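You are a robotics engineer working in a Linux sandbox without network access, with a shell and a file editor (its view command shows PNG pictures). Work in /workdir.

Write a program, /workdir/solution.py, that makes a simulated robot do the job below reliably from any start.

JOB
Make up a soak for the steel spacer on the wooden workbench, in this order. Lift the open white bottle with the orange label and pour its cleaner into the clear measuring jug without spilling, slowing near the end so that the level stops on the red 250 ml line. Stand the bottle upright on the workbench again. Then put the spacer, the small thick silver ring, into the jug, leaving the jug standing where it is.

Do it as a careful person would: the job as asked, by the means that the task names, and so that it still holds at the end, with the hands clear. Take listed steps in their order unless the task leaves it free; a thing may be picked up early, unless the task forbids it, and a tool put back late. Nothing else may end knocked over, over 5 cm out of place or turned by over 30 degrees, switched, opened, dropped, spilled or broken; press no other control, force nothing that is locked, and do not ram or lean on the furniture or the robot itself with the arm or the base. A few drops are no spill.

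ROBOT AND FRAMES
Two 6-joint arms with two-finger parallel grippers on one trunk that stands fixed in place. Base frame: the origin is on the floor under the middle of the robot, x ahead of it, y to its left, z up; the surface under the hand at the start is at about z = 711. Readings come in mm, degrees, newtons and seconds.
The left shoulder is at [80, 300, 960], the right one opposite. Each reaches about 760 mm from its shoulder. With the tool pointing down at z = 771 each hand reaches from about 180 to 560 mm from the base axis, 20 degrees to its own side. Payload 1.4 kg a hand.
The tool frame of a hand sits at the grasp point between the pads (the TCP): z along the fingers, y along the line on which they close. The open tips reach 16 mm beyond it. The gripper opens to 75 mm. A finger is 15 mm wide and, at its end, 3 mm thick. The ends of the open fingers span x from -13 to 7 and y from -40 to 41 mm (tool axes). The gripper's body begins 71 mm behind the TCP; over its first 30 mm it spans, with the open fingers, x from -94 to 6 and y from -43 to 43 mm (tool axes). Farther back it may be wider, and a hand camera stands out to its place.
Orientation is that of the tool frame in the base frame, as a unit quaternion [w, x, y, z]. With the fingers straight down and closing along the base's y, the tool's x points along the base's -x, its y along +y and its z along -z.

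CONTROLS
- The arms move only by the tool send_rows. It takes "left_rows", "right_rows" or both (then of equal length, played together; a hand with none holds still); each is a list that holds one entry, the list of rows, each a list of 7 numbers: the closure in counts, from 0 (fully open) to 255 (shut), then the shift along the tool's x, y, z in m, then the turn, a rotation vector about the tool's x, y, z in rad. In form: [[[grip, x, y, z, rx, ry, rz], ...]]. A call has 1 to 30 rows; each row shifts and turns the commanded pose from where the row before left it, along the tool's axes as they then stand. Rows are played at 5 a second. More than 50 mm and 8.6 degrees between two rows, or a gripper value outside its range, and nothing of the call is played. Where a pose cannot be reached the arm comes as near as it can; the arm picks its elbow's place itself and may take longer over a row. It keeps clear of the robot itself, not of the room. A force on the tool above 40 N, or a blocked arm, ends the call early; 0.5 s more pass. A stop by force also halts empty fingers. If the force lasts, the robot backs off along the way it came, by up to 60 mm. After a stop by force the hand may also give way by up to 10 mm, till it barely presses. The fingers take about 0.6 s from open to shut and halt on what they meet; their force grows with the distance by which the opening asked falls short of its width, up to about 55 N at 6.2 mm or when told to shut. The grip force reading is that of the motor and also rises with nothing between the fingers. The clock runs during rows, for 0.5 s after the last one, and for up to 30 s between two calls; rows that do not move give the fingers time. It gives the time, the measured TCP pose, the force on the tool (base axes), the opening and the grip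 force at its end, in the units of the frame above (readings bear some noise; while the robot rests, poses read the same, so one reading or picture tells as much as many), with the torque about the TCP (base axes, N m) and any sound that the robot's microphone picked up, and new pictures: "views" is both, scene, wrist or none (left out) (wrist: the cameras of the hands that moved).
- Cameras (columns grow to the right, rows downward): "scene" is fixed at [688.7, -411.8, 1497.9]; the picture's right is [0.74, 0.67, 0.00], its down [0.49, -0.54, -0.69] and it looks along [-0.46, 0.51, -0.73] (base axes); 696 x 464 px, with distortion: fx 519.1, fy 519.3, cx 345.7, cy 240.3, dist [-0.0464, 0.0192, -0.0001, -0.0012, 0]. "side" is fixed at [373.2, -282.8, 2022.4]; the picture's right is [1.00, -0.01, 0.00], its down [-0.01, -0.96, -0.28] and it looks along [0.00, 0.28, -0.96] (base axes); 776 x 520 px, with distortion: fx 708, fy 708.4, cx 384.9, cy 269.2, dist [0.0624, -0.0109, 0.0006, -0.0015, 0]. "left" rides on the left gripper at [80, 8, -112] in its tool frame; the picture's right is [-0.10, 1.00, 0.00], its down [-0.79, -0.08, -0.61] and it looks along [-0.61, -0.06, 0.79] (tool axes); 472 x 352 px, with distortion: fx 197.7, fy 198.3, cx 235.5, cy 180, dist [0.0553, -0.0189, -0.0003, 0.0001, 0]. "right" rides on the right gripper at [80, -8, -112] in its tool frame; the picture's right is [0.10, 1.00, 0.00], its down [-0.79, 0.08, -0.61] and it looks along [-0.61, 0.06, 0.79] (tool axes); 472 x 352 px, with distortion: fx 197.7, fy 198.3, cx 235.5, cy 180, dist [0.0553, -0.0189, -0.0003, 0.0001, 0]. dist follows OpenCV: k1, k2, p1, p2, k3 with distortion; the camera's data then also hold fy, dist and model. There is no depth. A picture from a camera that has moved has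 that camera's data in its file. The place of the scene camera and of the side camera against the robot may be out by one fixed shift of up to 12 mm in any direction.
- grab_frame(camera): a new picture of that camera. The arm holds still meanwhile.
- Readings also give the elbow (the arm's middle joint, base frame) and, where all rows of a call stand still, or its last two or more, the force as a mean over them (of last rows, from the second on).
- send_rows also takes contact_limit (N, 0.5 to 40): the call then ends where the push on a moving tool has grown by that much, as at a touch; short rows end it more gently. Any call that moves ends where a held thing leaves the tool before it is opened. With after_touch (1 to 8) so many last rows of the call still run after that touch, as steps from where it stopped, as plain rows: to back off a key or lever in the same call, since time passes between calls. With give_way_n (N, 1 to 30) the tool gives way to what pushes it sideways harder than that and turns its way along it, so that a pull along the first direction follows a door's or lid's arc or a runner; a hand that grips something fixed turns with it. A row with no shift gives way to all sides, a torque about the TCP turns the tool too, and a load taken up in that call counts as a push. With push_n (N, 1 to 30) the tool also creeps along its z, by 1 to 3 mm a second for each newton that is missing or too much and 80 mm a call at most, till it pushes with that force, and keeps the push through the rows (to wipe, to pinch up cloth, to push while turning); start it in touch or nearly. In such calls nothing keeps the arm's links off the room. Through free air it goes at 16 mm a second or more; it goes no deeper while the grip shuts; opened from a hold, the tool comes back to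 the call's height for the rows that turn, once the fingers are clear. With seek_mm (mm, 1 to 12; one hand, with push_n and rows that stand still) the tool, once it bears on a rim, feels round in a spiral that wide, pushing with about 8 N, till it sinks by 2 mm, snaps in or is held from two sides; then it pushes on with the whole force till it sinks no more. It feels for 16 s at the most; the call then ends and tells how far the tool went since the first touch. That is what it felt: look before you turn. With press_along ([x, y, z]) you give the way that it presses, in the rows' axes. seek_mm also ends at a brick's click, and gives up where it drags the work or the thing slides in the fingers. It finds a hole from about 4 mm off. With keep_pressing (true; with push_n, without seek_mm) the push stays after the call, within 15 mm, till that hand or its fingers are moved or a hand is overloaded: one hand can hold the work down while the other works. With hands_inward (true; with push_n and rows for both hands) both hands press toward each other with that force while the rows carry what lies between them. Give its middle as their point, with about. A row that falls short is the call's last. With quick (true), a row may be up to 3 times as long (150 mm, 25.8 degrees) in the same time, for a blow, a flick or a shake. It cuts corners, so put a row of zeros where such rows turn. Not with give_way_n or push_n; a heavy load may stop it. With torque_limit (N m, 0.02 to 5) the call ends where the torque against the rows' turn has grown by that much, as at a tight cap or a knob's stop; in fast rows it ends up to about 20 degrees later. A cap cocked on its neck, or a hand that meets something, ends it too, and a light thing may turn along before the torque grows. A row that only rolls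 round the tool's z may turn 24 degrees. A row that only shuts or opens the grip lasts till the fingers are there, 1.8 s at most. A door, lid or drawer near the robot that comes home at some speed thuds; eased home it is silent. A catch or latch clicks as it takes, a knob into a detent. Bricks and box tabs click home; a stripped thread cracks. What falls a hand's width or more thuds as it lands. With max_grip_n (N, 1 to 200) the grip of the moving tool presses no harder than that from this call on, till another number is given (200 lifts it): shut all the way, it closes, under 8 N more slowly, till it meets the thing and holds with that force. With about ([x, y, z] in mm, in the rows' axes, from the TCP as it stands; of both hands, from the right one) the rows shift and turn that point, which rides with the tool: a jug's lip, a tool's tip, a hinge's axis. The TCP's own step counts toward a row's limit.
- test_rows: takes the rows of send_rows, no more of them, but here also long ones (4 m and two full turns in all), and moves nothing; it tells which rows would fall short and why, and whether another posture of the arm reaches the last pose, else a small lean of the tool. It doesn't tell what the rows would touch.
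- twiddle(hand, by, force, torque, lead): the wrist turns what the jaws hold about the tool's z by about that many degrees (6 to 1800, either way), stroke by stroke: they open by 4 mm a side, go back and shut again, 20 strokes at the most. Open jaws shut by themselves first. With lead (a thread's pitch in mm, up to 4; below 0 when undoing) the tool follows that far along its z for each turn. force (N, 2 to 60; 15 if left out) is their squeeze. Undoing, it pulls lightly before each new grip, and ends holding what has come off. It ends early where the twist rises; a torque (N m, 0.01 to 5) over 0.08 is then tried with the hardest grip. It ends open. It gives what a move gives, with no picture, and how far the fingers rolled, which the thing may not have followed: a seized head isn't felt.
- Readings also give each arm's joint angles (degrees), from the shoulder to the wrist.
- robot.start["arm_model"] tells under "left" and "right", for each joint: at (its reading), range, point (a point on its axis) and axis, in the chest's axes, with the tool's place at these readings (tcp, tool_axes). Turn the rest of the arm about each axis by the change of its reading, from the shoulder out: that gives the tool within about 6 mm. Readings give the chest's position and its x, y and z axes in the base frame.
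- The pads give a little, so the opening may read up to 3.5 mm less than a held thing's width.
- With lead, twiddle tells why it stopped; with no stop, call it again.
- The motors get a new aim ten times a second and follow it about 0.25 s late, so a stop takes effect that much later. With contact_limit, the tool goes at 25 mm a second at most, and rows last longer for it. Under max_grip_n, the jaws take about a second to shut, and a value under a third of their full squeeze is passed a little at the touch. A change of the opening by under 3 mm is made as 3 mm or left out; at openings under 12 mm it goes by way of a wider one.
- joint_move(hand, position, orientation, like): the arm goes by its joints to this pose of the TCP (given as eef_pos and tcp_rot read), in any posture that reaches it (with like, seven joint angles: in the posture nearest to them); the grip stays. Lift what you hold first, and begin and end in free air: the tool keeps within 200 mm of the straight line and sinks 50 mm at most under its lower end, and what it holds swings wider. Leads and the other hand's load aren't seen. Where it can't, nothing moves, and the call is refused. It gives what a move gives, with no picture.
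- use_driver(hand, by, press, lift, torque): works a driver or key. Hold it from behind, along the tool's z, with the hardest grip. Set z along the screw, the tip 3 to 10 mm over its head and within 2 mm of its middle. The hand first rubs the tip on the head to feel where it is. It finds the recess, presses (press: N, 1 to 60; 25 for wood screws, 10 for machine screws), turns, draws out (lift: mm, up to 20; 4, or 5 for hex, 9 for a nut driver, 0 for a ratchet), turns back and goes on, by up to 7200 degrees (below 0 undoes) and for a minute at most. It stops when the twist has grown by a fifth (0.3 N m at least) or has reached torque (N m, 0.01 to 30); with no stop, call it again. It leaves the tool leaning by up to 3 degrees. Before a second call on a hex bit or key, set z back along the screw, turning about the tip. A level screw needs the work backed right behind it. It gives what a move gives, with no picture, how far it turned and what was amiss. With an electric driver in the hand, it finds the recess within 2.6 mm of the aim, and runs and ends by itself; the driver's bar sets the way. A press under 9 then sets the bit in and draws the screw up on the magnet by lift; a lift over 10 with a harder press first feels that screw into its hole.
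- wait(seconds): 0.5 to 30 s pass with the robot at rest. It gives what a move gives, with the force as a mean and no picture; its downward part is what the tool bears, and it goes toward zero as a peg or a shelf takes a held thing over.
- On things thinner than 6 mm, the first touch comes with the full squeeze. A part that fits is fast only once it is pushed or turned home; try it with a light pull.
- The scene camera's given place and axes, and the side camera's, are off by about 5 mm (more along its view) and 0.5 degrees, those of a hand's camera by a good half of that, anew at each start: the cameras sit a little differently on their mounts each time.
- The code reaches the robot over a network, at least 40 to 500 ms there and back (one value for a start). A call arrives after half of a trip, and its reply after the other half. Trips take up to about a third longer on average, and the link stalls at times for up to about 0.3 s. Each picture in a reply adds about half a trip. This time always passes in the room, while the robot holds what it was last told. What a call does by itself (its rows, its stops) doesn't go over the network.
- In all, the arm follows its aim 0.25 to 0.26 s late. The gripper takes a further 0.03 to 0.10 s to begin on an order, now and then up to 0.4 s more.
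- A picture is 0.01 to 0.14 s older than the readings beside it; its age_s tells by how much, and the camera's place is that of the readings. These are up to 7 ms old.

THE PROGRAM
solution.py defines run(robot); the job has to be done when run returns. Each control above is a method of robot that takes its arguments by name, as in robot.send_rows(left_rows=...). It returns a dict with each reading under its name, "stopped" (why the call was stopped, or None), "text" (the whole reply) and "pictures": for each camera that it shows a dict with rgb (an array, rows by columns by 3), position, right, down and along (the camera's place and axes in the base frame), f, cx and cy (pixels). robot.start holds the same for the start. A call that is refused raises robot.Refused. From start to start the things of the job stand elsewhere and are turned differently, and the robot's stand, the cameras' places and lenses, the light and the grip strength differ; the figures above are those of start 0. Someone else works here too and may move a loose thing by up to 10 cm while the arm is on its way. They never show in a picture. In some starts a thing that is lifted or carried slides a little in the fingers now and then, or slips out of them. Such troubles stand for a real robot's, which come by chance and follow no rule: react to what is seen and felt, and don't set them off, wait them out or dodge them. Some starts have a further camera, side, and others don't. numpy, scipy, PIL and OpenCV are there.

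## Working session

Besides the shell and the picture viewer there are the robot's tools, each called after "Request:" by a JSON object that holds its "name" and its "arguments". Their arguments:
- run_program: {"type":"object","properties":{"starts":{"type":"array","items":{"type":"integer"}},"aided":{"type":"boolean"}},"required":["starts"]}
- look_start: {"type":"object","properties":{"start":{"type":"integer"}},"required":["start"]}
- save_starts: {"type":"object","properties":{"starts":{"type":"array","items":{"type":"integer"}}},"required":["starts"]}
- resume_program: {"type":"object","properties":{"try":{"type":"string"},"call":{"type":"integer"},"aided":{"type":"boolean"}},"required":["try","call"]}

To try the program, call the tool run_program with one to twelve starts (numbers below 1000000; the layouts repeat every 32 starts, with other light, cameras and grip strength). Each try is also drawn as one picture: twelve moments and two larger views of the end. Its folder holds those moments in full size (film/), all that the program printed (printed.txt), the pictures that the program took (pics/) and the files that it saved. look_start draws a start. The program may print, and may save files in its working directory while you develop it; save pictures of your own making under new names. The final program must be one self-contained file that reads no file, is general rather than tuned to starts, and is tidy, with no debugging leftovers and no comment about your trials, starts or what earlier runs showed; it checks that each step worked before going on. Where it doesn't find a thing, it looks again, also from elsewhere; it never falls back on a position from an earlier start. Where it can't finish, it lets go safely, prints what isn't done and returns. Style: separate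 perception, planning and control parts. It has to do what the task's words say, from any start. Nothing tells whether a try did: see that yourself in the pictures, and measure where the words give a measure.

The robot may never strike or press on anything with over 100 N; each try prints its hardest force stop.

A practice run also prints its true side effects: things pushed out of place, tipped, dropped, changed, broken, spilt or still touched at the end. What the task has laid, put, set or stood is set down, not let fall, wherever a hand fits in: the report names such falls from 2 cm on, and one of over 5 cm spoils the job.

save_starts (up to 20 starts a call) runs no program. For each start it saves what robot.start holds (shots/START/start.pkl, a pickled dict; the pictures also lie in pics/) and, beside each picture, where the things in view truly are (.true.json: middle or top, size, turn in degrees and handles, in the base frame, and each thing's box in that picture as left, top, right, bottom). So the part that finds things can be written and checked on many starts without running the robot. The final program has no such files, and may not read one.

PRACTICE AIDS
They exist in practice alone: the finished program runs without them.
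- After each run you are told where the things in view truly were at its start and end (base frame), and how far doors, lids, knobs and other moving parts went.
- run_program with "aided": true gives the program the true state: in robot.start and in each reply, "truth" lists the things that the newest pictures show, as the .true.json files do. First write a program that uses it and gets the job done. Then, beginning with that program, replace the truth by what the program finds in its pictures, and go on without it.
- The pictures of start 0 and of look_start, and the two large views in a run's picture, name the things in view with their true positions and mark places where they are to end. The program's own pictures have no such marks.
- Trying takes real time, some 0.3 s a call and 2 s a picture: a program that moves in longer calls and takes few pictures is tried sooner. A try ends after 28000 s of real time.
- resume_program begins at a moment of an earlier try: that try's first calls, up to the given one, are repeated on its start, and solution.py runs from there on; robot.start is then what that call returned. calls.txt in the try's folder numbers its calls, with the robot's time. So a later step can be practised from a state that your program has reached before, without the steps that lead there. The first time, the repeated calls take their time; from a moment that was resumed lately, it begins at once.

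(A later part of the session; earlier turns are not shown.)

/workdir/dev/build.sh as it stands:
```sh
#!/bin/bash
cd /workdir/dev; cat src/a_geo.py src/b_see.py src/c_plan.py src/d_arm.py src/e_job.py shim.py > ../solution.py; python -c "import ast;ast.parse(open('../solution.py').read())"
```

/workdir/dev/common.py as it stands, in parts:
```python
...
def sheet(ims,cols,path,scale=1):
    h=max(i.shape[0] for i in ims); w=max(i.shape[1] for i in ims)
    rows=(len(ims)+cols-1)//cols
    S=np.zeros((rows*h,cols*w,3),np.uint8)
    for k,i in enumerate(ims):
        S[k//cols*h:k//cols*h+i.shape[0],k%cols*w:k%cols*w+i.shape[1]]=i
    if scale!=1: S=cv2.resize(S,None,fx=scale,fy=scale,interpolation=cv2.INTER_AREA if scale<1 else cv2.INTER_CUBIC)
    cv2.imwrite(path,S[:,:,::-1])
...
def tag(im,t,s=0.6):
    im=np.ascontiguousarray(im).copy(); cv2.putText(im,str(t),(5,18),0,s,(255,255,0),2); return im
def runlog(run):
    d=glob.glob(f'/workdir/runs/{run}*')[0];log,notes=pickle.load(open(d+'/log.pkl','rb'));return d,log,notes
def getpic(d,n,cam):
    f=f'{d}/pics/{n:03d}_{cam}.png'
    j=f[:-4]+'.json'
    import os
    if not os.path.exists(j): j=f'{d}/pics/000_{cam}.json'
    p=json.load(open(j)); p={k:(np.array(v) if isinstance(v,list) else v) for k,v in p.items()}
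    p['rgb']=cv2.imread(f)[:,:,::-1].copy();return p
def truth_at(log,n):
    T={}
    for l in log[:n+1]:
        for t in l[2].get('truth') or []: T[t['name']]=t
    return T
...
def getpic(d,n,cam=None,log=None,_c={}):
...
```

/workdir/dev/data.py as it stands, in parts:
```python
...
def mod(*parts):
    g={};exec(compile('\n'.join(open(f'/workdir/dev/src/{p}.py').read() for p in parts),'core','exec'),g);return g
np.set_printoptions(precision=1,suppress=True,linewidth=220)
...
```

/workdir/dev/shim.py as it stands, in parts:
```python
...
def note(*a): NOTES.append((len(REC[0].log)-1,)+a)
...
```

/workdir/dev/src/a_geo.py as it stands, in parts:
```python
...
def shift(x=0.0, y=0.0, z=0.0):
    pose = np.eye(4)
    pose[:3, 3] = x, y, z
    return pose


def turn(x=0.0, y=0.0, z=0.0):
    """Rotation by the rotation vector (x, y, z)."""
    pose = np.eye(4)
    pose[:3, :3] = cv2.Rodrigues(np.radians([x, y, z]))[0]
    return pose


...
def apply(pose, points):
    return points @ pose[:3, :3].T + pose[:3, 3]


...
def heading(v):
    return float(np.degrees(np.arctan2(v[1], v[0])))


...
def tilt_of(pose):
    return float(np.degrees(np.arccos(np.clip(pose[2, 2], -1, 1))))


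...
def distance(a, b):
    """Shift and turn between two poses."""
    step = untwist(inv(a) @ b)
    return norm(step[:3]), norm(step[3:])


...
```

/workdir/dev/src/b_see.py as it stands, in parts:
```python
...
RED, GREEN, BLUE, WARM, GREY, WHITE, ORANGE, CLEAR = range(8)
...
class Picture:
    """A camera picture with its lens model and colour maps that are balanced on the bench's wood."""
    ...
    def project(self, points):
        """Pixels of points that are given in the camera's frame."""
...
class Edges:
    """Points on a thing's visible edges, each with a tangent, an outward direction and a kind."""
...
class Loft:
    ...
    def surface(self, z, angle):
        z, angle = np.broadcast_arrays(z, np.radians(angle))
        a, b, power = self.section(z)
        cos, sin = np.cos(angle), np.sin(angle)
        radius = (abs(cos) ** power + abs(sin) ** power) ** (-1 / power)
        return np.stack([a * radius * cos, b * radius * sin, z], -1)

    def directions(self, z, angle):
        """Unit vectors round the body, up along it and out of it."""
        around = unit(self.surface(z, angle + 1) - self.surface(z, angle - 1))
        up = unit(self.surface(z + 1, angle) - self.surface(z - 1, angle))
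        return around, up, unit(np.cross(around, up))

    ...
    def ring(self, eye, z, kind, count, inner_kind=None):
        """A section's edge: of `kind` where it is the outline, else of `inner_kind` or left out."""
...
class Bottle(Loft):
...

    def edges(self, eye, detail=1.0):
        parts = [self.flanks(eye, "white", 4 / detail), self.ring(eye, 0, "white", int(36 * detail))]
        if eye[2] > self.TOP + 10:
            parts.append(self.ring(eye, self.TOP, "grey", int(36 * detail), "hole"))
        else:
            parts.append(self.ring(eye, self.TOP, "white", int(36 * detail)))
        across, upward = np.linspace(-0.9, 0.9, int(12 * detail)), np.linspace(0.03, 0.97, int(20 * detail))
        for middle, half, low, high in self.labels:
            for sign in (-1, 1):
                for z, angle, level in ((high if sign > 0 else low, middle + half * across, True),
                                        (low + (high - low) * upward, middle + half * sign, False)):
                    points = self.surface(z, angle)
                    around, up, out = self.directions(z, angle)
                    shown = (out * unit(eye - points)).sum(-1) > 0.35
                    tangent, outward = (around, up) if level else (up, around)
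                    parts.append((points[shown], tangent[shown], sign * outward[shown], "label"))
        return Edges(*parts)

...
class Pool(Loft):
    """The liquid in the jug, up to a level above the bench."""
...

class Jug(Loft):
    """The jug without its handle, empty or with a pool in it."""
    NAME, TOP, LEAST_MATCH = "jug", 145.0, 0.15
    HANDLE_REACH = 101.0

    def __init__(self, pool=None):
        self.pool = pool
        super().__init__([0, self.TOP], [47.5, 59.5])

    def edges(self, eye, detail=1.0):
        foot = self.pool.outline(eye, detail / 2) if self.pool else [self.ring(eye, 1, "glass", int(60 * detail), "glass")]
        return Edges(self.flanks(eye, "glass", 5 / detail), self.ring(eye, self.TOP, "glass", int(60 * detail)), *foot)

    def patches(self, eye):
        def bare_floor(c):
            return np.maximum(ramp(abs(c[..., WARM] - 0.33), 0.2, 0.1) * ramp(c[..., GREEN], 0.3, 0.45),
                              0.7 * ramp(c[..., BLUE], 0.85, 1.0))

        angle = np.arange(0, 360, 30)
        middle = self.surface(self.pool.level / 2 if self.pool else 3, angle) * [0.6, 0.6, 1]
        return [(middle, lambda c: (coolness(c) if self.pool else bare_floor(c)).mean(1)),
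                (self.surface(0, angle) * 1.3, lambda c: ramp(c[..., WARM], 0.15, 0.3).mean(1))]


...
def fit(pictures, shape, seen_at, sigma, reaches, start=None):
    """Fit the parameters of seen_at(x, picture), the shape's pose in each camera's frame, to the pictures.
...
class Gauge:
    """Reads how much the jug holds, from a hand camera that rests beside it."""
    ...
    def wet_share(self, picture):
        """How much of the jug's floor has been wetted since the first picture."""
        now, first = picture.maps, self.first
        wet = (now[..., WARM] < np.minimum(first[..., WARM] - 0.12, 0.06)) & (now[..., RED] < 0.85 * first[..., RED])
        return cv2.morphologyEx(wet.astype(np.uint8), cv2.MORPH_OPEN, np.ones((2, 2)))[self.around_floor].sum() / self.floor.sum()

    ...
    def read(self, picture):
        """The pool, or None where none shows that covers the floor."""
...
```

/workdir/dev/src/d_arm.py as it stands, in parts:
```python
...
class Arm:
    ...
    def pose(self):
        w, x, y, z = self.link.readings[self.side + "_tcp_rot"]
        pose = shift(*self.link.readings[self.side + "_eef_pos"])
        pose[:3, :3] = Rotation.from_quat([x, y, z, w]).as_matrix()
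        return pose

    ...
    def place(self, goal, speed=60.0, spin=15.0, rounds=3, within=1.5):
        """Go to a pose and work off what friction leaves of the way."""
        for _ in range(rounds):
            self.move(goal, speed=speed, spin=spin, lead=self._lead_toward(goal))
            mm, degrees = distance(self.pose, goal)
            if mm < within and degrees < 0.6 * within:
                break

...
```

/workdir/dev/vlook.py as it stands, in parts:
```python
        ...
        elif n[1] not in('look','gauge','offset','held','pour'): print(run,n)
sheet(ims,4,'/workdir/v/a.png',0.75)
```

Request:
{"name": "run_program", "arguments": {"starts": [0,3,10,25], "aided": true}}

```text
start 0: the program ran to its end; ended at 250 s after 253 calls; force stops 0; side effects: none; picture: runs/011_start0/film.png
truly, at the start (base frame, mm): bath cleaner bottle middle [382.0, -142.0, 835.0], turned 149.0 degrees; measuring jug middle [417.0, 23.0, 783.0], turned 179.0 degrees; wooden workbench top [610.0, -87.0, 711.0], turned -90.0 degrees; thick steel spacer middle [435.0, 157.0, 720.0], turned -100.0 degrees; lid middle [450.0, -380.0, 723.0], turned -90.0 degrees; red bar bush middle [560.0, -260.0, 733.0], turned -90.0 degrees; red bar bush middle [570.0, -350.0, 733.0], turned -90.0 degrees; two-core probe lead middle [618.0, 343.0, 714.0]; red test probe middle [550.0, 503.0, 722.0], turned 90.0 degrees; short end link nut middle [615.0, -110.0, 759.0], turned 90.0 degrees; long end link nut middle [550.0, 45.0, 759.0], turned -90.0 degrees; grease tub lid middle [680.0, -430.0, 760.0], turned -90.0 degrees; long end link middle [550.0, -56.0, 742.0], turned -90.0 degrees; grease tub middle [680.0, -430.0, 736.0], turned -90.0 degrees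; test supply power key middle [705.0, 424.0, 738.0], slid to -0.0 (shut 0.0, open 2.0); short end link middle [615.0, -34.0, 742.0], turned 90.0 degrees
truly, at the end (base frame, mm): bath cleaner bottle middle [386.0, -141.0, 835.0], turned 72.0 degrees; measuring jug middle [416.0, 24.0, 783.0], turned -179.0 degrees; wooden workbench top [610.0, -87.0, 711.0], turned -90.0 degrees; lid middle [450.0, -380.0, 723.0], turned -90.0 degrees; vice jaw middle [260.0, -670.0, 781.0], slid to 0.0 (shut 0.0, open 80.0); vice screw bar middle [185.0, -670.0, 757.0], turned to 0.0 degrees (shut 0.0, open 200.0); red test probe middle [550.0, 503.0, 722.0], turned 90.0 degrees; red bar bush middle [570.0, -350.0, 733.0], turned -90.0 degrees; red bar bush middle [560.0, -260.0, 733.0], turned -90.0 degrees; steel parts dish middle [540.0, -620.0, 732.0], turned -90.0 degrees; two-core probe lead middle [618.0, 343.0, 714.0]
truly, parts that move: test supply power key slides from 0 (shut) to 2 (open) mm: -0 at the start, -0 to -0 on the way, -0 at the end; parts scale tare button slides from 0 (shut) to 2 (open) mm: -0 at the start, -0 to -0 on the way, -0 at the end; parts bath run key slides from 0 (shut) to 2 (open) mm: -0 at the start, -0 to -0 on the way, -0 at the end; vice jaw slides from 0 (shut) to 80 (open) mm: 0 at the start, 0 to 0 on the way, 0 at the end; vice screw bar turns from 0 (shut) to 200 (open) degrees: 0 at the start, 0 to 0 on the way, 0 at the end
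The jug holds 255 ml.
after 269

start 3: the program ran to its end; ended at 257 s after 257 calls; force stops 0; side effects: none; picture: runs/011_start3/film.png
truly, at the start (base frame, mm): bath cleaner bottle middle [373.0, -251.0, 835.0], turned -70.0 degrees; measuring jug middle [499.0, -67.0, 783.0], turned -84.0 degrees; wooden workbench top [660.0, -87.0, 711.0], turned -90.0 degrees; thick steel spacer middle [518.0, 134.0, 720.0], turned 75.0 degrees; lid middle [500.0, -380.0, 723.0], turned -90.0 degrees; red bar bush middle [610.0, -260.0, 733.0], turned -90.0 degrees; red bar bush middle [620.0, -350.0, 733.0], turned -90.0 degrees; short end link nut middle [665.0, -110.0, 759.0], turned 90.0 degrees; grease tub lid middle [730.0, -430.0, 760.0], turned -90.0 degrees; grease tub middle [730.0, -430.0, 736.0], turned -90.0 degrees; long end link middle [600.0, -56.0, 742.0], turned -90.0 degrees; two-core probe lead middle [668.0, 343.0, 714.0]; red test probe middle [600.0, 503.0, 722.0], turned 90.0 degrees; short end link middle [665.0, -34.0, 742.0], turned 90.0 degrees; parts bath run key middle [789.0, -178.0, 741.0], slid to -0.0 (shut 0.0, open 2.0); long end link nut middle [600.0, 45.0, 759.0], turned -90.0 degrees
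truly, at the end (base frame, mm): bath cleaner bottle middle [408.0, -249.0, 835.0], turned -124.0 degrees; measuring jug middle [494.0, -64.0, 783.0], turned -83.0 degrees; wooden workbench top [660.0, -87.0, 711.0], turned -90.0 degrees; vice jaw middle [310.0, -670.0, 781.0], slid to 0.0 (shut 0.0, open 80.0); lid middle [500.0, -380.0, 723.0], turned -90.0 degrees; vice screw bar middle [235.0, -670.0, 757.0], turned to 0.0 degrees (shut 0.0, open 200.0); red test probe middle [600.0, 503.0, 722.0], turned 90.0 degrees; red bar bush middle [620.0, -350.0, 733.0], turned -90.0 degrees; red bar bush middle [610.0, -260.0, 733.0], turned -90.0 degrees
truly, parts that move: parts bath run key slides from 0 (shut) to 2 (open) mm: -0 at the start, -0 to -0 on the way, -0 at the end; vice jaw slides from 0 (shut) to 80 (open) mm: 0 at the start, 0 to 0 on the way, 0 at the end; vice screw bar turns from 0 (shut) to 200 (open) degrees: 0 at the start, 0 to 0 on the way, 0 at the end; test supply power key slides from 0 (shut) to 2 (open) mm: -0 at the start, -0 to -0 on the way, -0 at the end; parts scale tare button slides from 0 (shut) to 2 (open) mm: -0 at the start, -0 to -0 on the way, -0 at the end
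The jug holds 248 ml.
after 267

start 10: the program ran to its end; ended at 352 s after 306 calls; force stops 0; side effects: none; picture: runs/011_start10/film.png
truly, at the start (base frame, mm): bath cleaner bottle middle [493.0, -81.0, 835.0], turned -21.0 degrees; measuring jug middle [518.0, 79.0, 783.0], turned 18.0 degrees; wooden workbench top [710.0, -37.0, 711.0], turned -90.0 degrees; thick steel spacer middle [451.0, 305.0, 720.0], turned -4.0 degrees; lid middle [550.0, -330.0, 723.0], turned -90.0 degrees; red bar bush middle [670.0, -300.0, 733.0], turned -90.0 degrees; red bar bush middle [660.0, -210.0, 733.0], turned -90.0 degrees; vice jaw middle [360.0, -620.0, 781.0], slid to 0.0 (shut 0.0, open 80.0); long end link nut middle [650.0, 95.0, 759.0], turned -90.0 degrees; vice screw bar middle [285.0, -620.0, 757.0], turned to 0.0 degrees (shut 0.0, open 200.0); two-core probe lead middle [718.0, 393.0, 714.0]; red test probe middle [650.0, 553.0, 722.0], turned 90.0 degrees; steel parts dish middle [640.0, -570.0, 732.0], turned -90.0 degrees; grease tub lid middle [780.0, -380.0, 760.0], turned -90.0 degrees; long end link middle [650.0, -6.0, 742.0], turned -90.0 degrees; short end link nut middle [715.0, -60.0, 759.0], turned 90.0 degrees
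truly, at the end (base frame, mm): bath cleaner bottle middle [497.0, -83.0, 835.0], turned 63.0 degrees; measuring jug middle [515.0, 80.0, 783.0], turned 14.0 degrees; wooden workbench top [710.0, -37.0, 711.0], turned -90.0 degrees; vice jaw middle [360.0, -620.0, 781.0], slid to 0.0 (shut 0.0, open 80.0); vice screw bar middle [285.0, -620.0, 757.0], turned to 0.0 degrees (shut 0.0, open 200.0); lid middle [550.0, -330.0, 723.0], turned -90.0 degrees
truly, parts that move: vice jaw slides from 0 (shut) to 80 (open) mm: 0 at the start, 0 to 0 on the way, 0 at the end; vice screw bar turns from 0 (shut) to 200 (open) degrees: 0 at the start, 0 to 0 on the way, 0 at the end; parts bath run key slides from 0 (shut) to 2 (open) mm: -0 at the start, -0 to -0 on the way, -0 at the end; parts scale tare button slides from 0 (shut) to 2 (open) mm: -0 at the start, -0 to -0 on the way, -0 at the end; test supply power key slides from 0 (shut) to 2 (open) mm: -0 at the start, -0 to -0 on the way, -0 at the end
Starting the step again: the fingers missed the bottle's neck.
Starting the step again: the fingers missed the bottle's neck.
Starting the step again: the fingers missed the bottle's neck.
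The jug holds 246 ml.
after 261

start 25: the program ran to its end; ended at 353 s after 258 calls; force stops 0; side effects: none; picture: runs/011_start25/film.png
truly, at the start (base frame, mm): bath cleaner bottle middle [376.0, -216.0, 835.0], turned 2.0 degrees; measuring jug middle [410.0, -58.0, 783.0], turned 23.0 degrees; wooden workbench top [660.0, -87.0, 711.0], turned -90.0 degrees; thick steel spacer middle [343.0, 273.0, 720.0], turned 169.0 degrees; lid middle [500.0, -380.0, 723.0], turned -90.0 degrees; red bar bush middle [610.0, -260.0, 733.0], turned -90.0 degrees; red bar bush middle [620.0, -350.0, 733.0], turned -90.0 degrees; two-core probe lead middle [668.0, 343.0, 714.0]; red test probe middle [600.0, 503.0, 722.0], turned 90.0 degrees; short end link nut middle [665.0, -110.0, 759.0], turned 90.0 degrees; long end link nut middle [600.0, 45.0, 759.0], turned -90.0 degrees; long end link middle [600.0, -56.0, 742.0], turned -90.0 degrees; grease tub lid middle [730.0, -430.0, 760.0], turned -90.0 degrees; grease tub middle [730.0, -430.0, 736.0], turned -90.0 degrees; vice jaw middle [310.0, -670.0, 781.0], slid to 0.0 (shut 0.0, open 80.0); short end link middle [665.0, -34.0, 742.0], turned 90.0 degrees
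truly, at the end (base frame, mm): bath cleaner bottle middle [392.0, -210.0, 835.0], turned 56.0 degrees; measuring jug middle [402.0, -66.0, 783.0], turned 10.0 degrees; wooden workbench top [660.0, -87.0, 711.0], turned -90.0 degrees; lid middle [500.0, -380.0, 723.0], turned -90.0 degrees; vice jaw middle [310.0, -670.0, 781.0], slid to 0.0 (shut 0.0, open 80.0); vice screw bar middle [235.0, -670.0, 757.0], turned to 0.0 degrees (shut 0.0, open 200.0); red bar bush middle [620.0, -350.0, 733.0], turned -90.0 degrees; red test probe middle [600.0, 503.0, 722.0], turned 90.0 degrees; red bar bush middle [610.0, -260.0, 733.0], turned -90.0 degrees
truly, parts that move: vice jaw slides from 0 (shut) to 80 (open) mm: 0 at the start, 0 to 0 on the way, 0 at the end; vice screw bar turns from 0 (shut) to 200 (open) degrees: 0 at the start, 0 to 0 on the way, 0 at the end; test supply power key slides from 0 (shut) to 2 (open) mm: -0 at the start, -0 to -0 on the way, -0 at the end; parts scale tare button slides from 0 (shut) to 2 (open) mm: -0 at the start, -0 to -0 on the way, -0 at the end; parts bath run key slides from 0 (shut) to 2 (open) mm: -0 at the start, -0 to -0 on the way, -0 at the end
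Starting the step again: the fingers missed the bottle's neck.
The jug holds 247 ml.
after 266
```

```bash
cd /workdir/dev; cat > tl.py <<'E'
from data import *;G=mod('a_geo','b_see','c_plan');globals().update(G)
skip=set((sys.argv[2] if len(sys.argv)>2 else 'pour,gauge').split(','))
for run in sys.argv[1].split(','):
    d,log,notes=runlog(run);print('==',run);last={};N={}
    for n in notes: N.setdefault(n[0],[]).append(n)
    for i,l in enumerate(log):
        o=[]
        for t in l[2].get('truth') or []:
            k={'bath cleaner bottle':'B','measuring jug':'J','thick steel spacer':'S'}.get(t['name'])
            if not k: continue
            v=np.array([*t['centre'],t.get('yaw',0),t.get('tilt',0)])
            if k=='B' and v[2]>845: last[k]=v;continue
            if k not in last or abs(v-last[k]).max()>1.5: o.append(k+str(v.astype(int).tolist()).replace(' ',''));last[k]=v
        if l[2].get('stopped'): o.append('STOP '+l[2]['stopped'])
        for n in N.get(i,[]):
            if n[1] in skip: continue
            if n[1]=='look': o.append('%s q%.2f t%.0f %s'%(n[2][0],n[4+1],tilt_of(n[4]),str(n[4][:3,3].astype(int).tolist()).replace(' ','')))
            elif n[1]=='find': o.append('find %s %s %s%d'%(n[2],n[3] is not None and np.r_[n[3][:2,3],heading(n[3][:,0])].astype(int).tolist(),'' if n[4] else 'UNSURE ',n[5]))
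            elif n[1]=='held':
                t=truth_at(log,i)['bath cleaner bottle'];m=apply(n[2],np.array([0,0,124.]))
                o.append('held q%.2f corr%s %.0f° err%s %.0f°'%(n[3],(m-apply(n[4],np.array([0,0,124.]))).astype(int).tolist(),distance(n[2],n[4])[1],(m-t['centre']).astype(int).tolist(),tilt_of(n[2])-t.get('tilt',0)) if 'truth' in log[0][2] else 'held q%.2f'%n[3])
            elif n[1]=='down': o.append('d%.1f'%(n[2]-n[3]))
            else: o.append(' '.join('%.1f'%x if isinstance(x,float) else str(x) for x in n[1:]))
        if o: print(i,' '.join(o),end=' | ')
    print()
E
python tl.py 011_start3,011_start10,011_start25
```

```text
== 011_start3
0 B[373,-251,835,-70,0] J[499,-67,783,-84,0] S[518,134,720,75,0] | 6 find jug [487, -47, 0] 0 find bottle [364, -248, 109] 0 plan 110.0 -53.4 | 8 b q0.58 t1 [377,-251,714] | 12 b q0.62 t1 [377,-250,713] | 14 B[377,-250,836,-70,2] neck 36.5 | 15 B[384,-256,836,-123,2] | 17 B[389,-257,835,-123,0] | 21 find jug [487, -47, 0] 0 find bottle [381, -254, 58] 0 plan 58.1 0.0 | 23 b q0.58 t1 [379,-258,706] | 26 b q0.50 t2 [380,-261,706] | 28 b q0.42 t2 [380,-261,706] | 30 b q0.40 t2 [379,-262,705] | 33 body 59.0 | 35 find jug [487, -47, 0] 0 | 37 j q0.25 t0 [492,-52,710] | 40 j q0.32 t2 [495,-59,714] | 41 B[386,-255,843,-122,0] | 43 weight 5.9 | 47 held q0.49 corr[-15, 17, -13] 5° err[-10, 5, 1] -0° | 50 held q0.49 corr[1, 2, 0] 1° err[-9, 4, 1] -0° | 53 j q0.19 t2 [494,-61,713] | 70 held q0.54 corr[4, -6, -4] 4° err[-8, 4, 1] 0° | 73 held q0.53 corr[0, 0, 0] 2° err[-8, 4, 0] 0° | 103 held q0.54 corr[1, -2, -1] 1° err[-8, 2, 0] 0° | 174 volume 240.1 | 199 volume 247.5 | 204 held q0.37 corr[-13, 12, -1] 6° err[-14, -1, -3] -4° | 207 held q0.43 corr[1, 0, 2] 4° err[-15, -1, -3] -4° | 210 B[400,-253,845,-118,5] d5.7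 | 211 B[399,-253,839,-118,5] d6.8 | 212 d1.4 | 213 B[400,-253,837,-119,5] | 214 B[409,-247,835,-119,0] | 215 B[408,-249,835,-124,0] | 220 find bottle [399, -244, 57] 0 | 222 find jug [486, -47, 0] 0 find spacer [508, 137, 0] 0 | 224 s q0.63 t3 [511,130,710] | 227 s q0.64 t3 [515,133,709] | 231 s q0.52 t3 [516,131,708] | 233 spacer 33.0 | 234 S[508,136,756,75,2] | 235 S[481,-44,914,113,10] | 236 j q0.29 t2 [491,-52,711] | 237 S[493,-52,881,114,9] | 238 S[491,-51,878,114,10] | 239 S[491,-50,876,114,10] | 240 j q0.31 t2 [493,-52,712] | 241 S[490,-48,796,114,10] | 242 S[490,-48,789,114,10] | 245 S[490,-47,787,114,10] | 246 J[496,-66,784,-82,0] S[489,-47,724,115,0] | 247 J[494,-64,783,-83,0] S[486,-45,724,114,0] | 250 find jug [481, -46, 0] 0 | 252 j q0.23 t5 [481,-49,715] | 
== 011_start10
0 B[493,-81,835,-21,0] J[518,79,783,18,0] S[451,305,720,-4,0] | 6 find jug [512, 81, 0] 0 find bottle [501, -72, 159] 0 plan -20.7 86.9 | 8 b q0.69 t2 [487,-92,710] | 12 b q0.65 t2 [489,-91,710] | 15 neck 38.5 trouble the fingers missed the bottle's neck | 21 find jug [513, 82, 0] 0 find bottle [502, -71, 159] 0 plan -20.6 86.9 | 23 b q0.71 t2 [488,-92,710] | 26 b q0.63 t2 [490,-91,710] | 30 neck 39.6 trouble the fingers missed the bottle's neck | 36 find jug [513, 82, 0] 0 find bottle [502, -71, 159] 0 plan -20.7 87.0 | 38 b q0.71 t2 [488,-93,710] | 42 b q0.64 t2 [489,-90,710] | 44 neck 39.6 trouble the fingers missed the bottle's neck | 50 find jug [513, 82, 0] 0 find bottle [502, -71, 159] 0 plan -20.7 86.9 | 52 b q0.69 t2 [488,-92,710] | 56 b q0.63 t2 [489,-90,710] | 60 neck 37.7 | 61 B[488,-85,835,66,0] | 67 find jug [513, 83, 0] 0 find bottle [498, -75, 65] 0 plan 65.6 0.0 | 69 b q0.50 t1 [486,-84,708] | 73 b q0.49 t1 [488,-84,707] | 75 b q0.44 t1 [488,-83,706] | 79 b q0.41 t1 [489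,-84,706] | 81 body 58.8 | 83 find jug [513, 83, 0] 0 | 85 j q0.25 t1 [505,64,710] | 89 j q0.35 t0 [505,65,711] | 90 B[488,-85,842,65,0] | 92 weight 5.2 | 96 held q0.54 corr[-2, 5, -2] 1° err[9, 10, 2] -0° | 99 j q0.16 t3 [505,64,726] | 116 held q0.54 corr[0, 0, 0] 1° err[8, 10, 1] -1° | 147 held q0.59 corr[0, 0, 0] 2° err[8, 11, 3] -2° | 225 volume 238.0 | 244 volume 246.2 | 249 held q0.51 corr[-2, 3, 0] 3° err[8, 10, -1] 0° | 252 held q0.61 corr[0, -2, 0] 2° err[10, 8, -1] 1° | 255 d5.3 | 256 B[492,-86,842,63,1] d6.8 | 257 B[492,-86,837,63,1] d5.2 | 258 B[494,-85,836,63,1] d1.5 | 260 B[497,-83,835,63,0] | 266 find bottle [506, -73, -117] 0 | 268 find jug [513, 75, 0] 0 find spacer [460, 311, 0] 0 | 270 s q0.45 t2 [448,305,707] | 274 s q0.40 t2 [449,305,708] | 278 s q0.34 t2 [451,305,707] | 282 S[452,305,721,-4,2] spacer 32.9 | 283 S[445,305,761,-4,2] | 284 S[510,74,912,-32,7] | 285 j q0.35 t2 [501,78,710] | 286 S[504,76,877,-33,5] | 288 S[506,74,878,-33,6] | 289 j q0.26 t1 [502,78,711] | 290 S[501,77,793,-33,6] | 292 S[504,75,796,-33,6] | 295 J[515,79,783,14,0] S[503,77,724,-34,0] | 299 find jug [510, 82, 0] 0 | 301 j q0.28 t1 [503,64,707] | 
== 011_start25
0 B[376,-216,835,2,0] J[410,-58,783,23,0] S[343,273,720,169,0] | 6 find jug [379, -66, 0] 0 find bottle [360, -220, -176] 0 plan 3.6 58.2 | 8 b q0.66 t8 [408,-189,728] | 11 b q0.68 t6 [394,-191,726] | 14 B[376,-214,835,2,1] neck 39.6 trouble the fingers missed the bottle's neck | 16 B[376,-216,835,2,0] | 20 find jug [379, -67, 0] 0 find bottle [360, -221, -177] 0 plan 2.3 59.4 | 22 b q0.67 t6 [397,-189,727] | 24 b q0.68 t6 [395,-194,725] | 28 neck 36.7 | 29 B[379,-209,835,61,0] | 35 find jug [379, -66, 0] 0 find bottle [364, -214, 60] 0 plan 60.7 0.0 | 37 b q0.67 t6 [400,-222,722] | 41 b q0.54 t6 [388,-222,722] | 43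 b q0.51 t5 [386,-219,723] | 47 b q0.46 t5 [385,-216,726] | 51 body 59.0 | 53 find jug [379, -67, 0] 0 | 55 j q0.18 t3 [372,-63,697] | 58 j q0.25 t3 [383,-65,700] | 61 weight 4.4 | 65 held q0.60 corr[-11, -6, -4] 2° err[-14, -3, 0] -0° | 69 held q0.61 corr[-1, 3, 1] 0° err[-15, -3, -1] -0° | 73 j q0.19 t3 [383,-65,700] | 90 held q0.61 corr[5, -3, 0] 1° err[-15, -3, -2] -0° | 120 held q0.55 corr[3, 0, 1] 2° err[-15, -3, -2] -0° | 171 volume 236.3 | 194 volume 247.2 | 199 held q0.46 corr[-2, 11, 0] 6° err[-5, 0, 0] 0° | 202 held q0.56 corr[9, -1, -4] 10° err[-15, -3, -2] 0° | 205 held q0.58 corr[-3, 0, 2] 2° err[-14, -4, -1] -0° | 208 B[385,-210,845,62,0] d6.3 | 209 B[385,-210,840,62,0] d5.1 | 210 B[387,-210,835,62,1] d4.6 | 211 B[390,-209,836,62,2] d0.0 | 213 B[394,-208,835,62,0] | 214 B[392,-210,835,56,0] | 219 find bottle [377, -214, 55] 0 | 221 find jug [382, -67, 0] 0 find spacer [328, 271, 0] 0 | 223 s q0.52 t4 [333,264,700] | 227 s q0.43 t3 [340,269,701] | 231 s q0.40 t4 [343,270,701] | 235 S[342,271,720,169,0] spacer 33.1 | 236 S[337,271,765,169,1] | 237 S[378,-77,922,125,8] | 238 j q0.25 t4 [377,-50,702] | 239 S[379,-67,872,125,4] | 240 S[381,-67,872,125,5] | 241 S[387,-69,878,126,6] | 242 j q0.21 t3 [382,-51,704] | 243 S[390,-71,806,127,8] | 244 J[404,-67,784,12,0] S[386,-65,790,127,6] | 248 J[403,-66,784,10,0] S[385,-64,724,126,0] | 252 find jug [372, -73, 0] 0 | 254 j q0.22 t2 [363,-56,698] | 
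```

```bash
cd /workdir/dev; cat > pl.py <<'E'
from data import *;G=mod('a_geo','b_see','c_plan');globals().update(G)
for run in sys.argv[1].split(','):
    d,log,notes=runlog(run);print('==',run);P=[n for n in notes if n[1]=='pour'];g={n[0]:n for n in notes if n[1]=='gauge'}
    k=[n[0] for n in P]
    for n in notes:
        if n[1]=='pour' and (n[5]>0.01 or n[6]): print('%.0f:%.1f/%.1f'%(n[2]%100,n[3],n[4]),'w%.2f'%n[5] if n[7]<60 else '','V%.0f'%n[7],'q%.2f'%g[n[0]][5] if n[0] in g and g[n[0]][5]<.45 else '',end='|')
        if n[1]=='gauge' and n[0] not in k: print('[%.0f]'%Pool(n[4]).volume,end='')
    print()
E
python pl.py 011_start0,011_start3,011_start10,011_start25
```

```text
== 011_start0
18:83.9/83.6 w0.02 V0 |19:85.1/84.9 w0.26 V0 |20:85.4/85.5 w0.71 V0 q0.15|21:85.6/85.5 w1.01 V34 |22:85.6/85.5 w1.20 V39 |23:86.4/86.1 w1.28 V49 |24:87.0/86.8 w1.31 V59 |25:87.4/87.5  V68 |26:87.9/88.2  V88 |27:88.2/88.3  V112 |28:88.1/88.4  V124 |29:88.1/88.5  V134 |30:88.5/88.5  V147 |31:89.0/89.0  V157 |32:89.4/89.3  V166 |33:89.9/89.8  V179 |34:90.1/90.2  V189 |34:90.1/90.2  V203 |35:89.9/90.2  V211 |36:89.6/89.9  V220 |37:89.4/90.0  V226 |38:89.4/90.0  V233 |39:89.4/90.0  V238 |40:89.0/89.9  V240 |41:89.0/89.8  V246 |[241][243][243]49:86.5/86.5  V242 q0.44|50:86.5/86.5  V243 q0.43|51:86.9/86.5  V243 q0.44|52:87.3/87.4  V243 q0.44|52:88.1/88.4  V244 q0.43|53:88.5/88.8  V242 q0.43|54:89.2/89.3  V244 q0.43|55:89.8/89.6  V245 q0.44|56:90.0/89.8  V247 q0.44|57:90.1/90.3  V250 q0.42|[263][254][255][269]
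== 011_start3
22:87.5/88.4 w0.05 V0 |23:87.8/89.1 w0.26 V0 |24:88.0/89.1 w0.58 V0 |25:88.3/89.9 w0.76 V0 q0.41|26:88.5/89.9 w0.95 V38 |28:88.5/89.9 w1.09 V39 |29:89.6/90.9 w1.12 V48 |30:90.3/91.4  V61 |31:90.8/92.1  V78 |32:91.3/92.5  V100 |33:91.6/92.7  V114 |34:91.7/92.7  V119 |35:92.2/93.6  V129 |36:92.8/94.0  V142 |37:93.3/94.6  V155 |38:93.8/95.2  V175 |39:93.7/95.3  V186 |40:93.6/95.3  V199 |40:93.4/95.0  V208 |42:93.2/95.0  V214 |42:93.3/95.2  V222 |43:93.3/95.2  V228 |44:93.3/95.0  V234 |45:93.3/95.2  V237 |46:93.3/95.2  V241 |47:93.3/95.0  V245 |[249][239][240]55:90.8/90.7  V238 q0.41|56:90.8/90.7  V239 q0.41|57:91.3/91.1  V239 q0.41|58:91.8/91.6  V238 q0.42|59:92.6/92.8  V238 q0.41|60:93.4/93.3  V238 q0.41|61:94.3/94.1  V238 q0.40|62:95.0/95.3  V239 q0.42|63:95.6/96.0  V251 |[258][248][247][267]
== 011_start10
16:87.5/87.2 w0.10 V0 |17:87.8/87.3 w0.39 V0 |17:88.0/87.4 w0.55 V0 |18:88.2/87.7 w0.68 V0 |19:88.5/88.0 w0.80 V0 |20:88.7/88.1 w0.93 V34 |22:88.7/88.5 w0.99 V42 |23:89.5/89.2 w1.03 V49 |24:90.1/89.8  V62 |25:90.6/90.3  V78 |26:91.0/90.5  V95 |26:91.2/90.5  V108 |27:91.4/91.0  V120 |28:91.8/91.4  V125 |29:92.4/91.8  V139 |30:92.9/92.6  V157 |31:93.0/92.6  V167 |32:93.2/92.7  V181 |33:93.3/92.9  V192 |34:93.2/92.8  V203 |35:93.1/92.8  V211 |36:93.0/92.8  V217 |37:93.0/93.0  V221 |38:93.2/92.8  V227 |39:93.3/92.8  V230 |40:93.3/92.9  V234 |41:93.5/93.1  V239 |42:93.5/93.1  V241 |43:93.5/93.1  V246 |[247][238][238]50:91.0/91.0  V236 |51:91.0/91.0  V236 |52:91.6/91.6  V236 |53:92.4/92.1  V236 |54:93.2/93.1  V237 |55:93.8/93.9  V249 |[255][245][246][261]
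== 011_start25
87:87.5/87.6 w0.16 V0 |89:87.9/87.9 w0.55 V0 |90:88.3/88.3 w0.93 V0 q0.40|92:88.7/89.4 w1.11 V31 |94:88.7/89.6 w1.22 V53 |96:89.6/89.7  V65 |97:90.3/90.5  V78 |99:91.0/91.5  V102 |0:91.8/92.0  V123 |2:92.5/92.7  V144 |4:93.1/93.4  V167 |5:93.3/94.0  V189 |6:93.2/93.8  V208 |8:92.7/93.8  V220 |9:92.3/93.8  V231 |11:91.9/93.7  V241 |[237][236][236]21:89.4/88.9  V236 |23:89.4/88.9  V236 |24:90.1/89.8  V236 |26:91.0/90.6  V235 |27:91.8/91.4  V236 |29:92.6/92.5  V235 |30:93.5/93.5  V237 |32:94.1/94.0  V249 |[249][247][247][266]
```

```bash
cd /workdir/dev; cat > t17.py <<'E'
from data import *;G=mod('a_geo','b_see','c_plan');globals().update(G)
ims=[]
for run in sys.argv[1].split(','):
    d,log,notes=runlog(run);g=[n for n in notes if n[1]=='gauge'];v=[n[0] for n in notes if n[1]=='volume'][0]
    i=[n[0] for n in g].index(v)
    for n in (g[i-8],g[i-3],g[i-2],g[i]):
        p=Picture(getpic(d,n[0]),False);S=turn(*n[3][:3])@n[2]@shift(*n[3][3:6]);e=inv(S)[:3,3]
        print(n[0],'lev %.1f eye %.1f %.1f'%(n[4],norm(e[:2]),e[2]))
        c=p.project(apply(S,np.array([0,0,28.])))
        if n is g[i-8]: c0=c.round()
        im=cv2.getRectSubPix(p.rgb,(90,56),tuple(map(float,c0)))[::-1,::-1]
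        ims.append(tag(cv2.resize(np.clip(im*1.5,0,255).astype(np.uint8),None,fx=5,fy=5,interpolation=cv2.INTER_CUBIC),'%d %.0f'%(n[0],Pool(n[4]).volume)))
sheet(ims,4,'/workdir/v/a.png')
E
python t17.py 011_start0,011_start3,011_start10
```

```text
149 lev 33.0 eye 259.4 84.5
159 lev 36.2 eye 259.5 84.3
162 lev 35.7 eye 262.7 85.8
166 lev 35.8 eye 263.2 86.3
157 lev 33.3 eye 280.6 81.5
167 lev 36.1 eye 280.8 81.4
170 lev 36.6 eye 281.3 82.2
174 lev 35.5 eye 284.3 83.7
208 lev 33.9 eye 273.2 87.9
218 lev 36.2 eye 273.9 87.7
221 lev 36.4 eye 273.7 88.2
225 lev 35.3 eye 276.4 89.5
```

View /workdir/v/a.png

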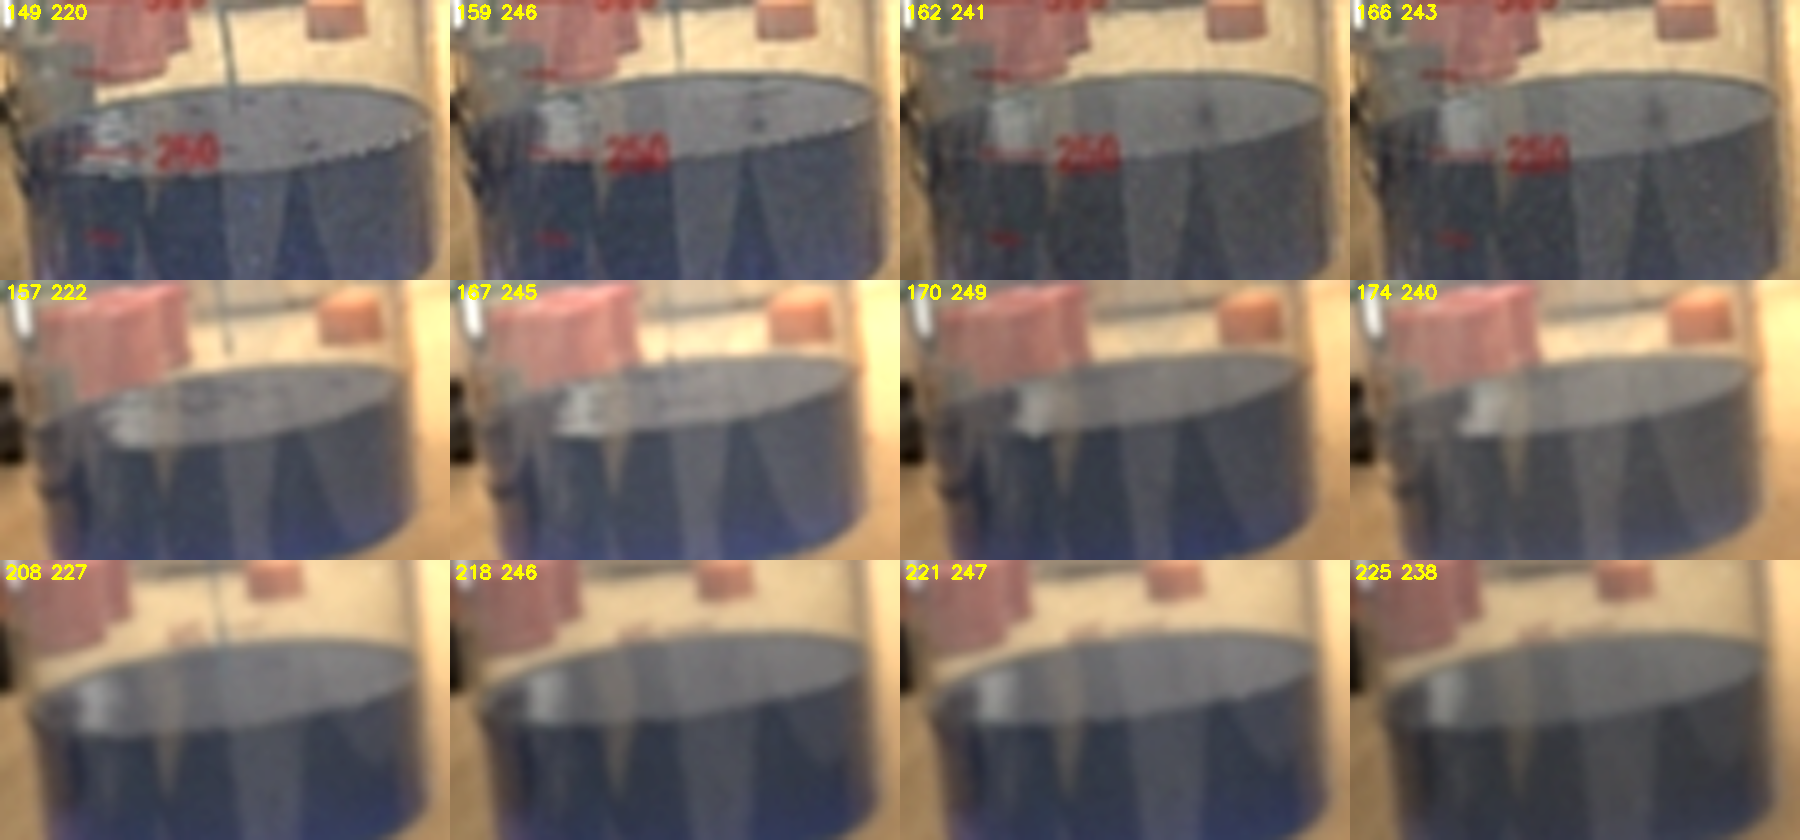

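```bash
cd /workdir/dev; python - <<'E'
p='src/b_see.py';s=open(p).read()
def rep(a,b):
    global s
    assert s.count(a)==1,(s.count(a),a)
    s=s.replace(a,b)
rep('''    def edges(self, eye, detail=1.0):
        near = heading(eye) + np.linspace(-65, 65, int(50 * detail))
        waterline = self.surface(self.level, near), self.directions(self.level, near)[0], [0, 0, 1], "waterline"
        return Edges(*self.outline(eye, detail), waterline)
''','''    def waterline(self, eye, detail):
        near = heading(eye) + np.linspace(-65, 65, int(50 * detail))
        return self.surface(self.level, near), self.directions(self.level, near)[0], [0, 0, 1], "waterline"

    def edges(self, eye, detail=1.0):
        return Edges(*self.outline(eye, detail), self.waterline(eye, detail))
''')
rep('''class Jug(Loft):''','''class Surface(Pool):
    """The top of a pool alone."""

    def outline(self, eye, detail):
        return [self.ring(eye, self.level, "pool", int(80 * detail))]


class Jug(Loft):''')
s+='''
    def read_surface(self, picture):
        """The pool from its surface alone, with the jug where the last reading had it: a still pool's floor is vague."""
        seen = turn(*self.place[:3]) @ self.seen @ shift(*self.place[3:])
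        x, quality = fit([picture], Surface(self.pool.level), lambda x, _: seen @ shift(z=x[0]), [5], (4, 2, 2))
        note("gauge", self.seen, self.place, self.pool.level + x[0], quality)
        return Pool(self.pool.level + x[0]) if quality > 0.6 * self.LEAST_MATCH else None
'''
open(p,'w').write(s)
E
sed -i "s/def mod(\*parts):\n    g={}/XX/; s/    g={};exec/    g={'note':lambda *a:None};exec/" data.py
cat > t18.py <<'E'
from data import *;G=mod('a_geo','b_see','c_plan');globals().update(G)
for run in sys.argv[1].split(','):
    d,log,notes=runlog(run);g=[n for n in notes if n[1]=='gauge']
    for v in [n[0] for n in notes if n[1]=='volume']:
        i=[n[0] for n in g].index(v);n=g[i-3];p=Picture(getpic(d,n[0]),False);ga=Gauge(p,p.pose@n[2]);ga.place=n[3];ga.pool=Pool(n[4])
        print(run,'running %.0f'%ga.pool.volume,[round(ga.read_surface(Picture(getpic(d,m[0]),False)).volume) for m in g[i-3:i+1]])
    L=[n for n in notes if n[1]=='look' and n[2]=='jug'][1];p=Picture(getpic(d,L[0]),False);p.pose=L[3];ga=Gauge(p,L[4]);o=[]
    print(' floor warm',np.percentile(p.maps[...,WARM][ga.inner_floor],[10,50,90]).round(2).tolist(),'around',np.median(p.maps[...,WARM][ga.around_floor&~ga.floor]))
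    for n in [n for n in notes if n[1]=='pour' and n[7]<50][::3]:
        q=Picture(getpic(d,n[0]),False);o.append('%.2f/%.2f'%(ga.wet_share(q),np.mean((q.maps[...,WARM]-p.maps[...,WARM])[ga.inner_floor]>.1)))
    print(' ',*o)
E
python t18.py 011_start0,011_start3,011_start10,011_start25
```

```text
011_start0 running 246 [246, 245, 245, 245]
011_start0 running 250 [251, 257, 253, 253]
 floor warm [0.19, 0.22, 0.27] around 0.47878763
  0.00/0.00 0.00/0.00 0.00/0.00 0.00/0.00 0.00/0.00 0.00/0.00 0.00/0.00 0.00/0.00 0.00/0.00 0.71/0.00 1.26/0.00
011_start3 running 245 [245, 249, 245, 245]
011_start3 running 251 [251, 257, 253, 252]
 floor warm [0.23, 0.25, 0.28] around 0.47960111
  0.00/0.00 0.00/0.00 0.00/0.00 0.00/0.00 0.00/0.00 0.00/0.00 0.00/0.00 0.00/0.00 0.00/0.00 0.00/0.00 0.68/0.00 1.17/0.00
011_start10 running 246 [246, 247, 243, 243]
011_start10 running 249 [249, 254, 250, 250]
 floor warm [0.2, 0.25, 0.3] around 0.47883612
  0.00/0.00 0.00/0.00 0.00/0.00 0.00/0.00 0.00/0.00 0.00/0.00 0.00/0.00 0.00/0.00 0.00/0.00 0.00/0.00 0.69/0.00 1.18/0.00
011_start25 running 241 [241, 242, 242, 242]
011_start25 running 249 [249, 252, 250, 250]
 floor warm [0.21, 0.24, 0.3] around 0.4831886
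  0.00/0.00 0.00/0.00 0.00/0.00 0.00/0.00 0.00/0.00 0.00/0.00 0.00/0.00 0.00/0.00 0.00/0.00 0.00/0.00 1.00/0.00
```

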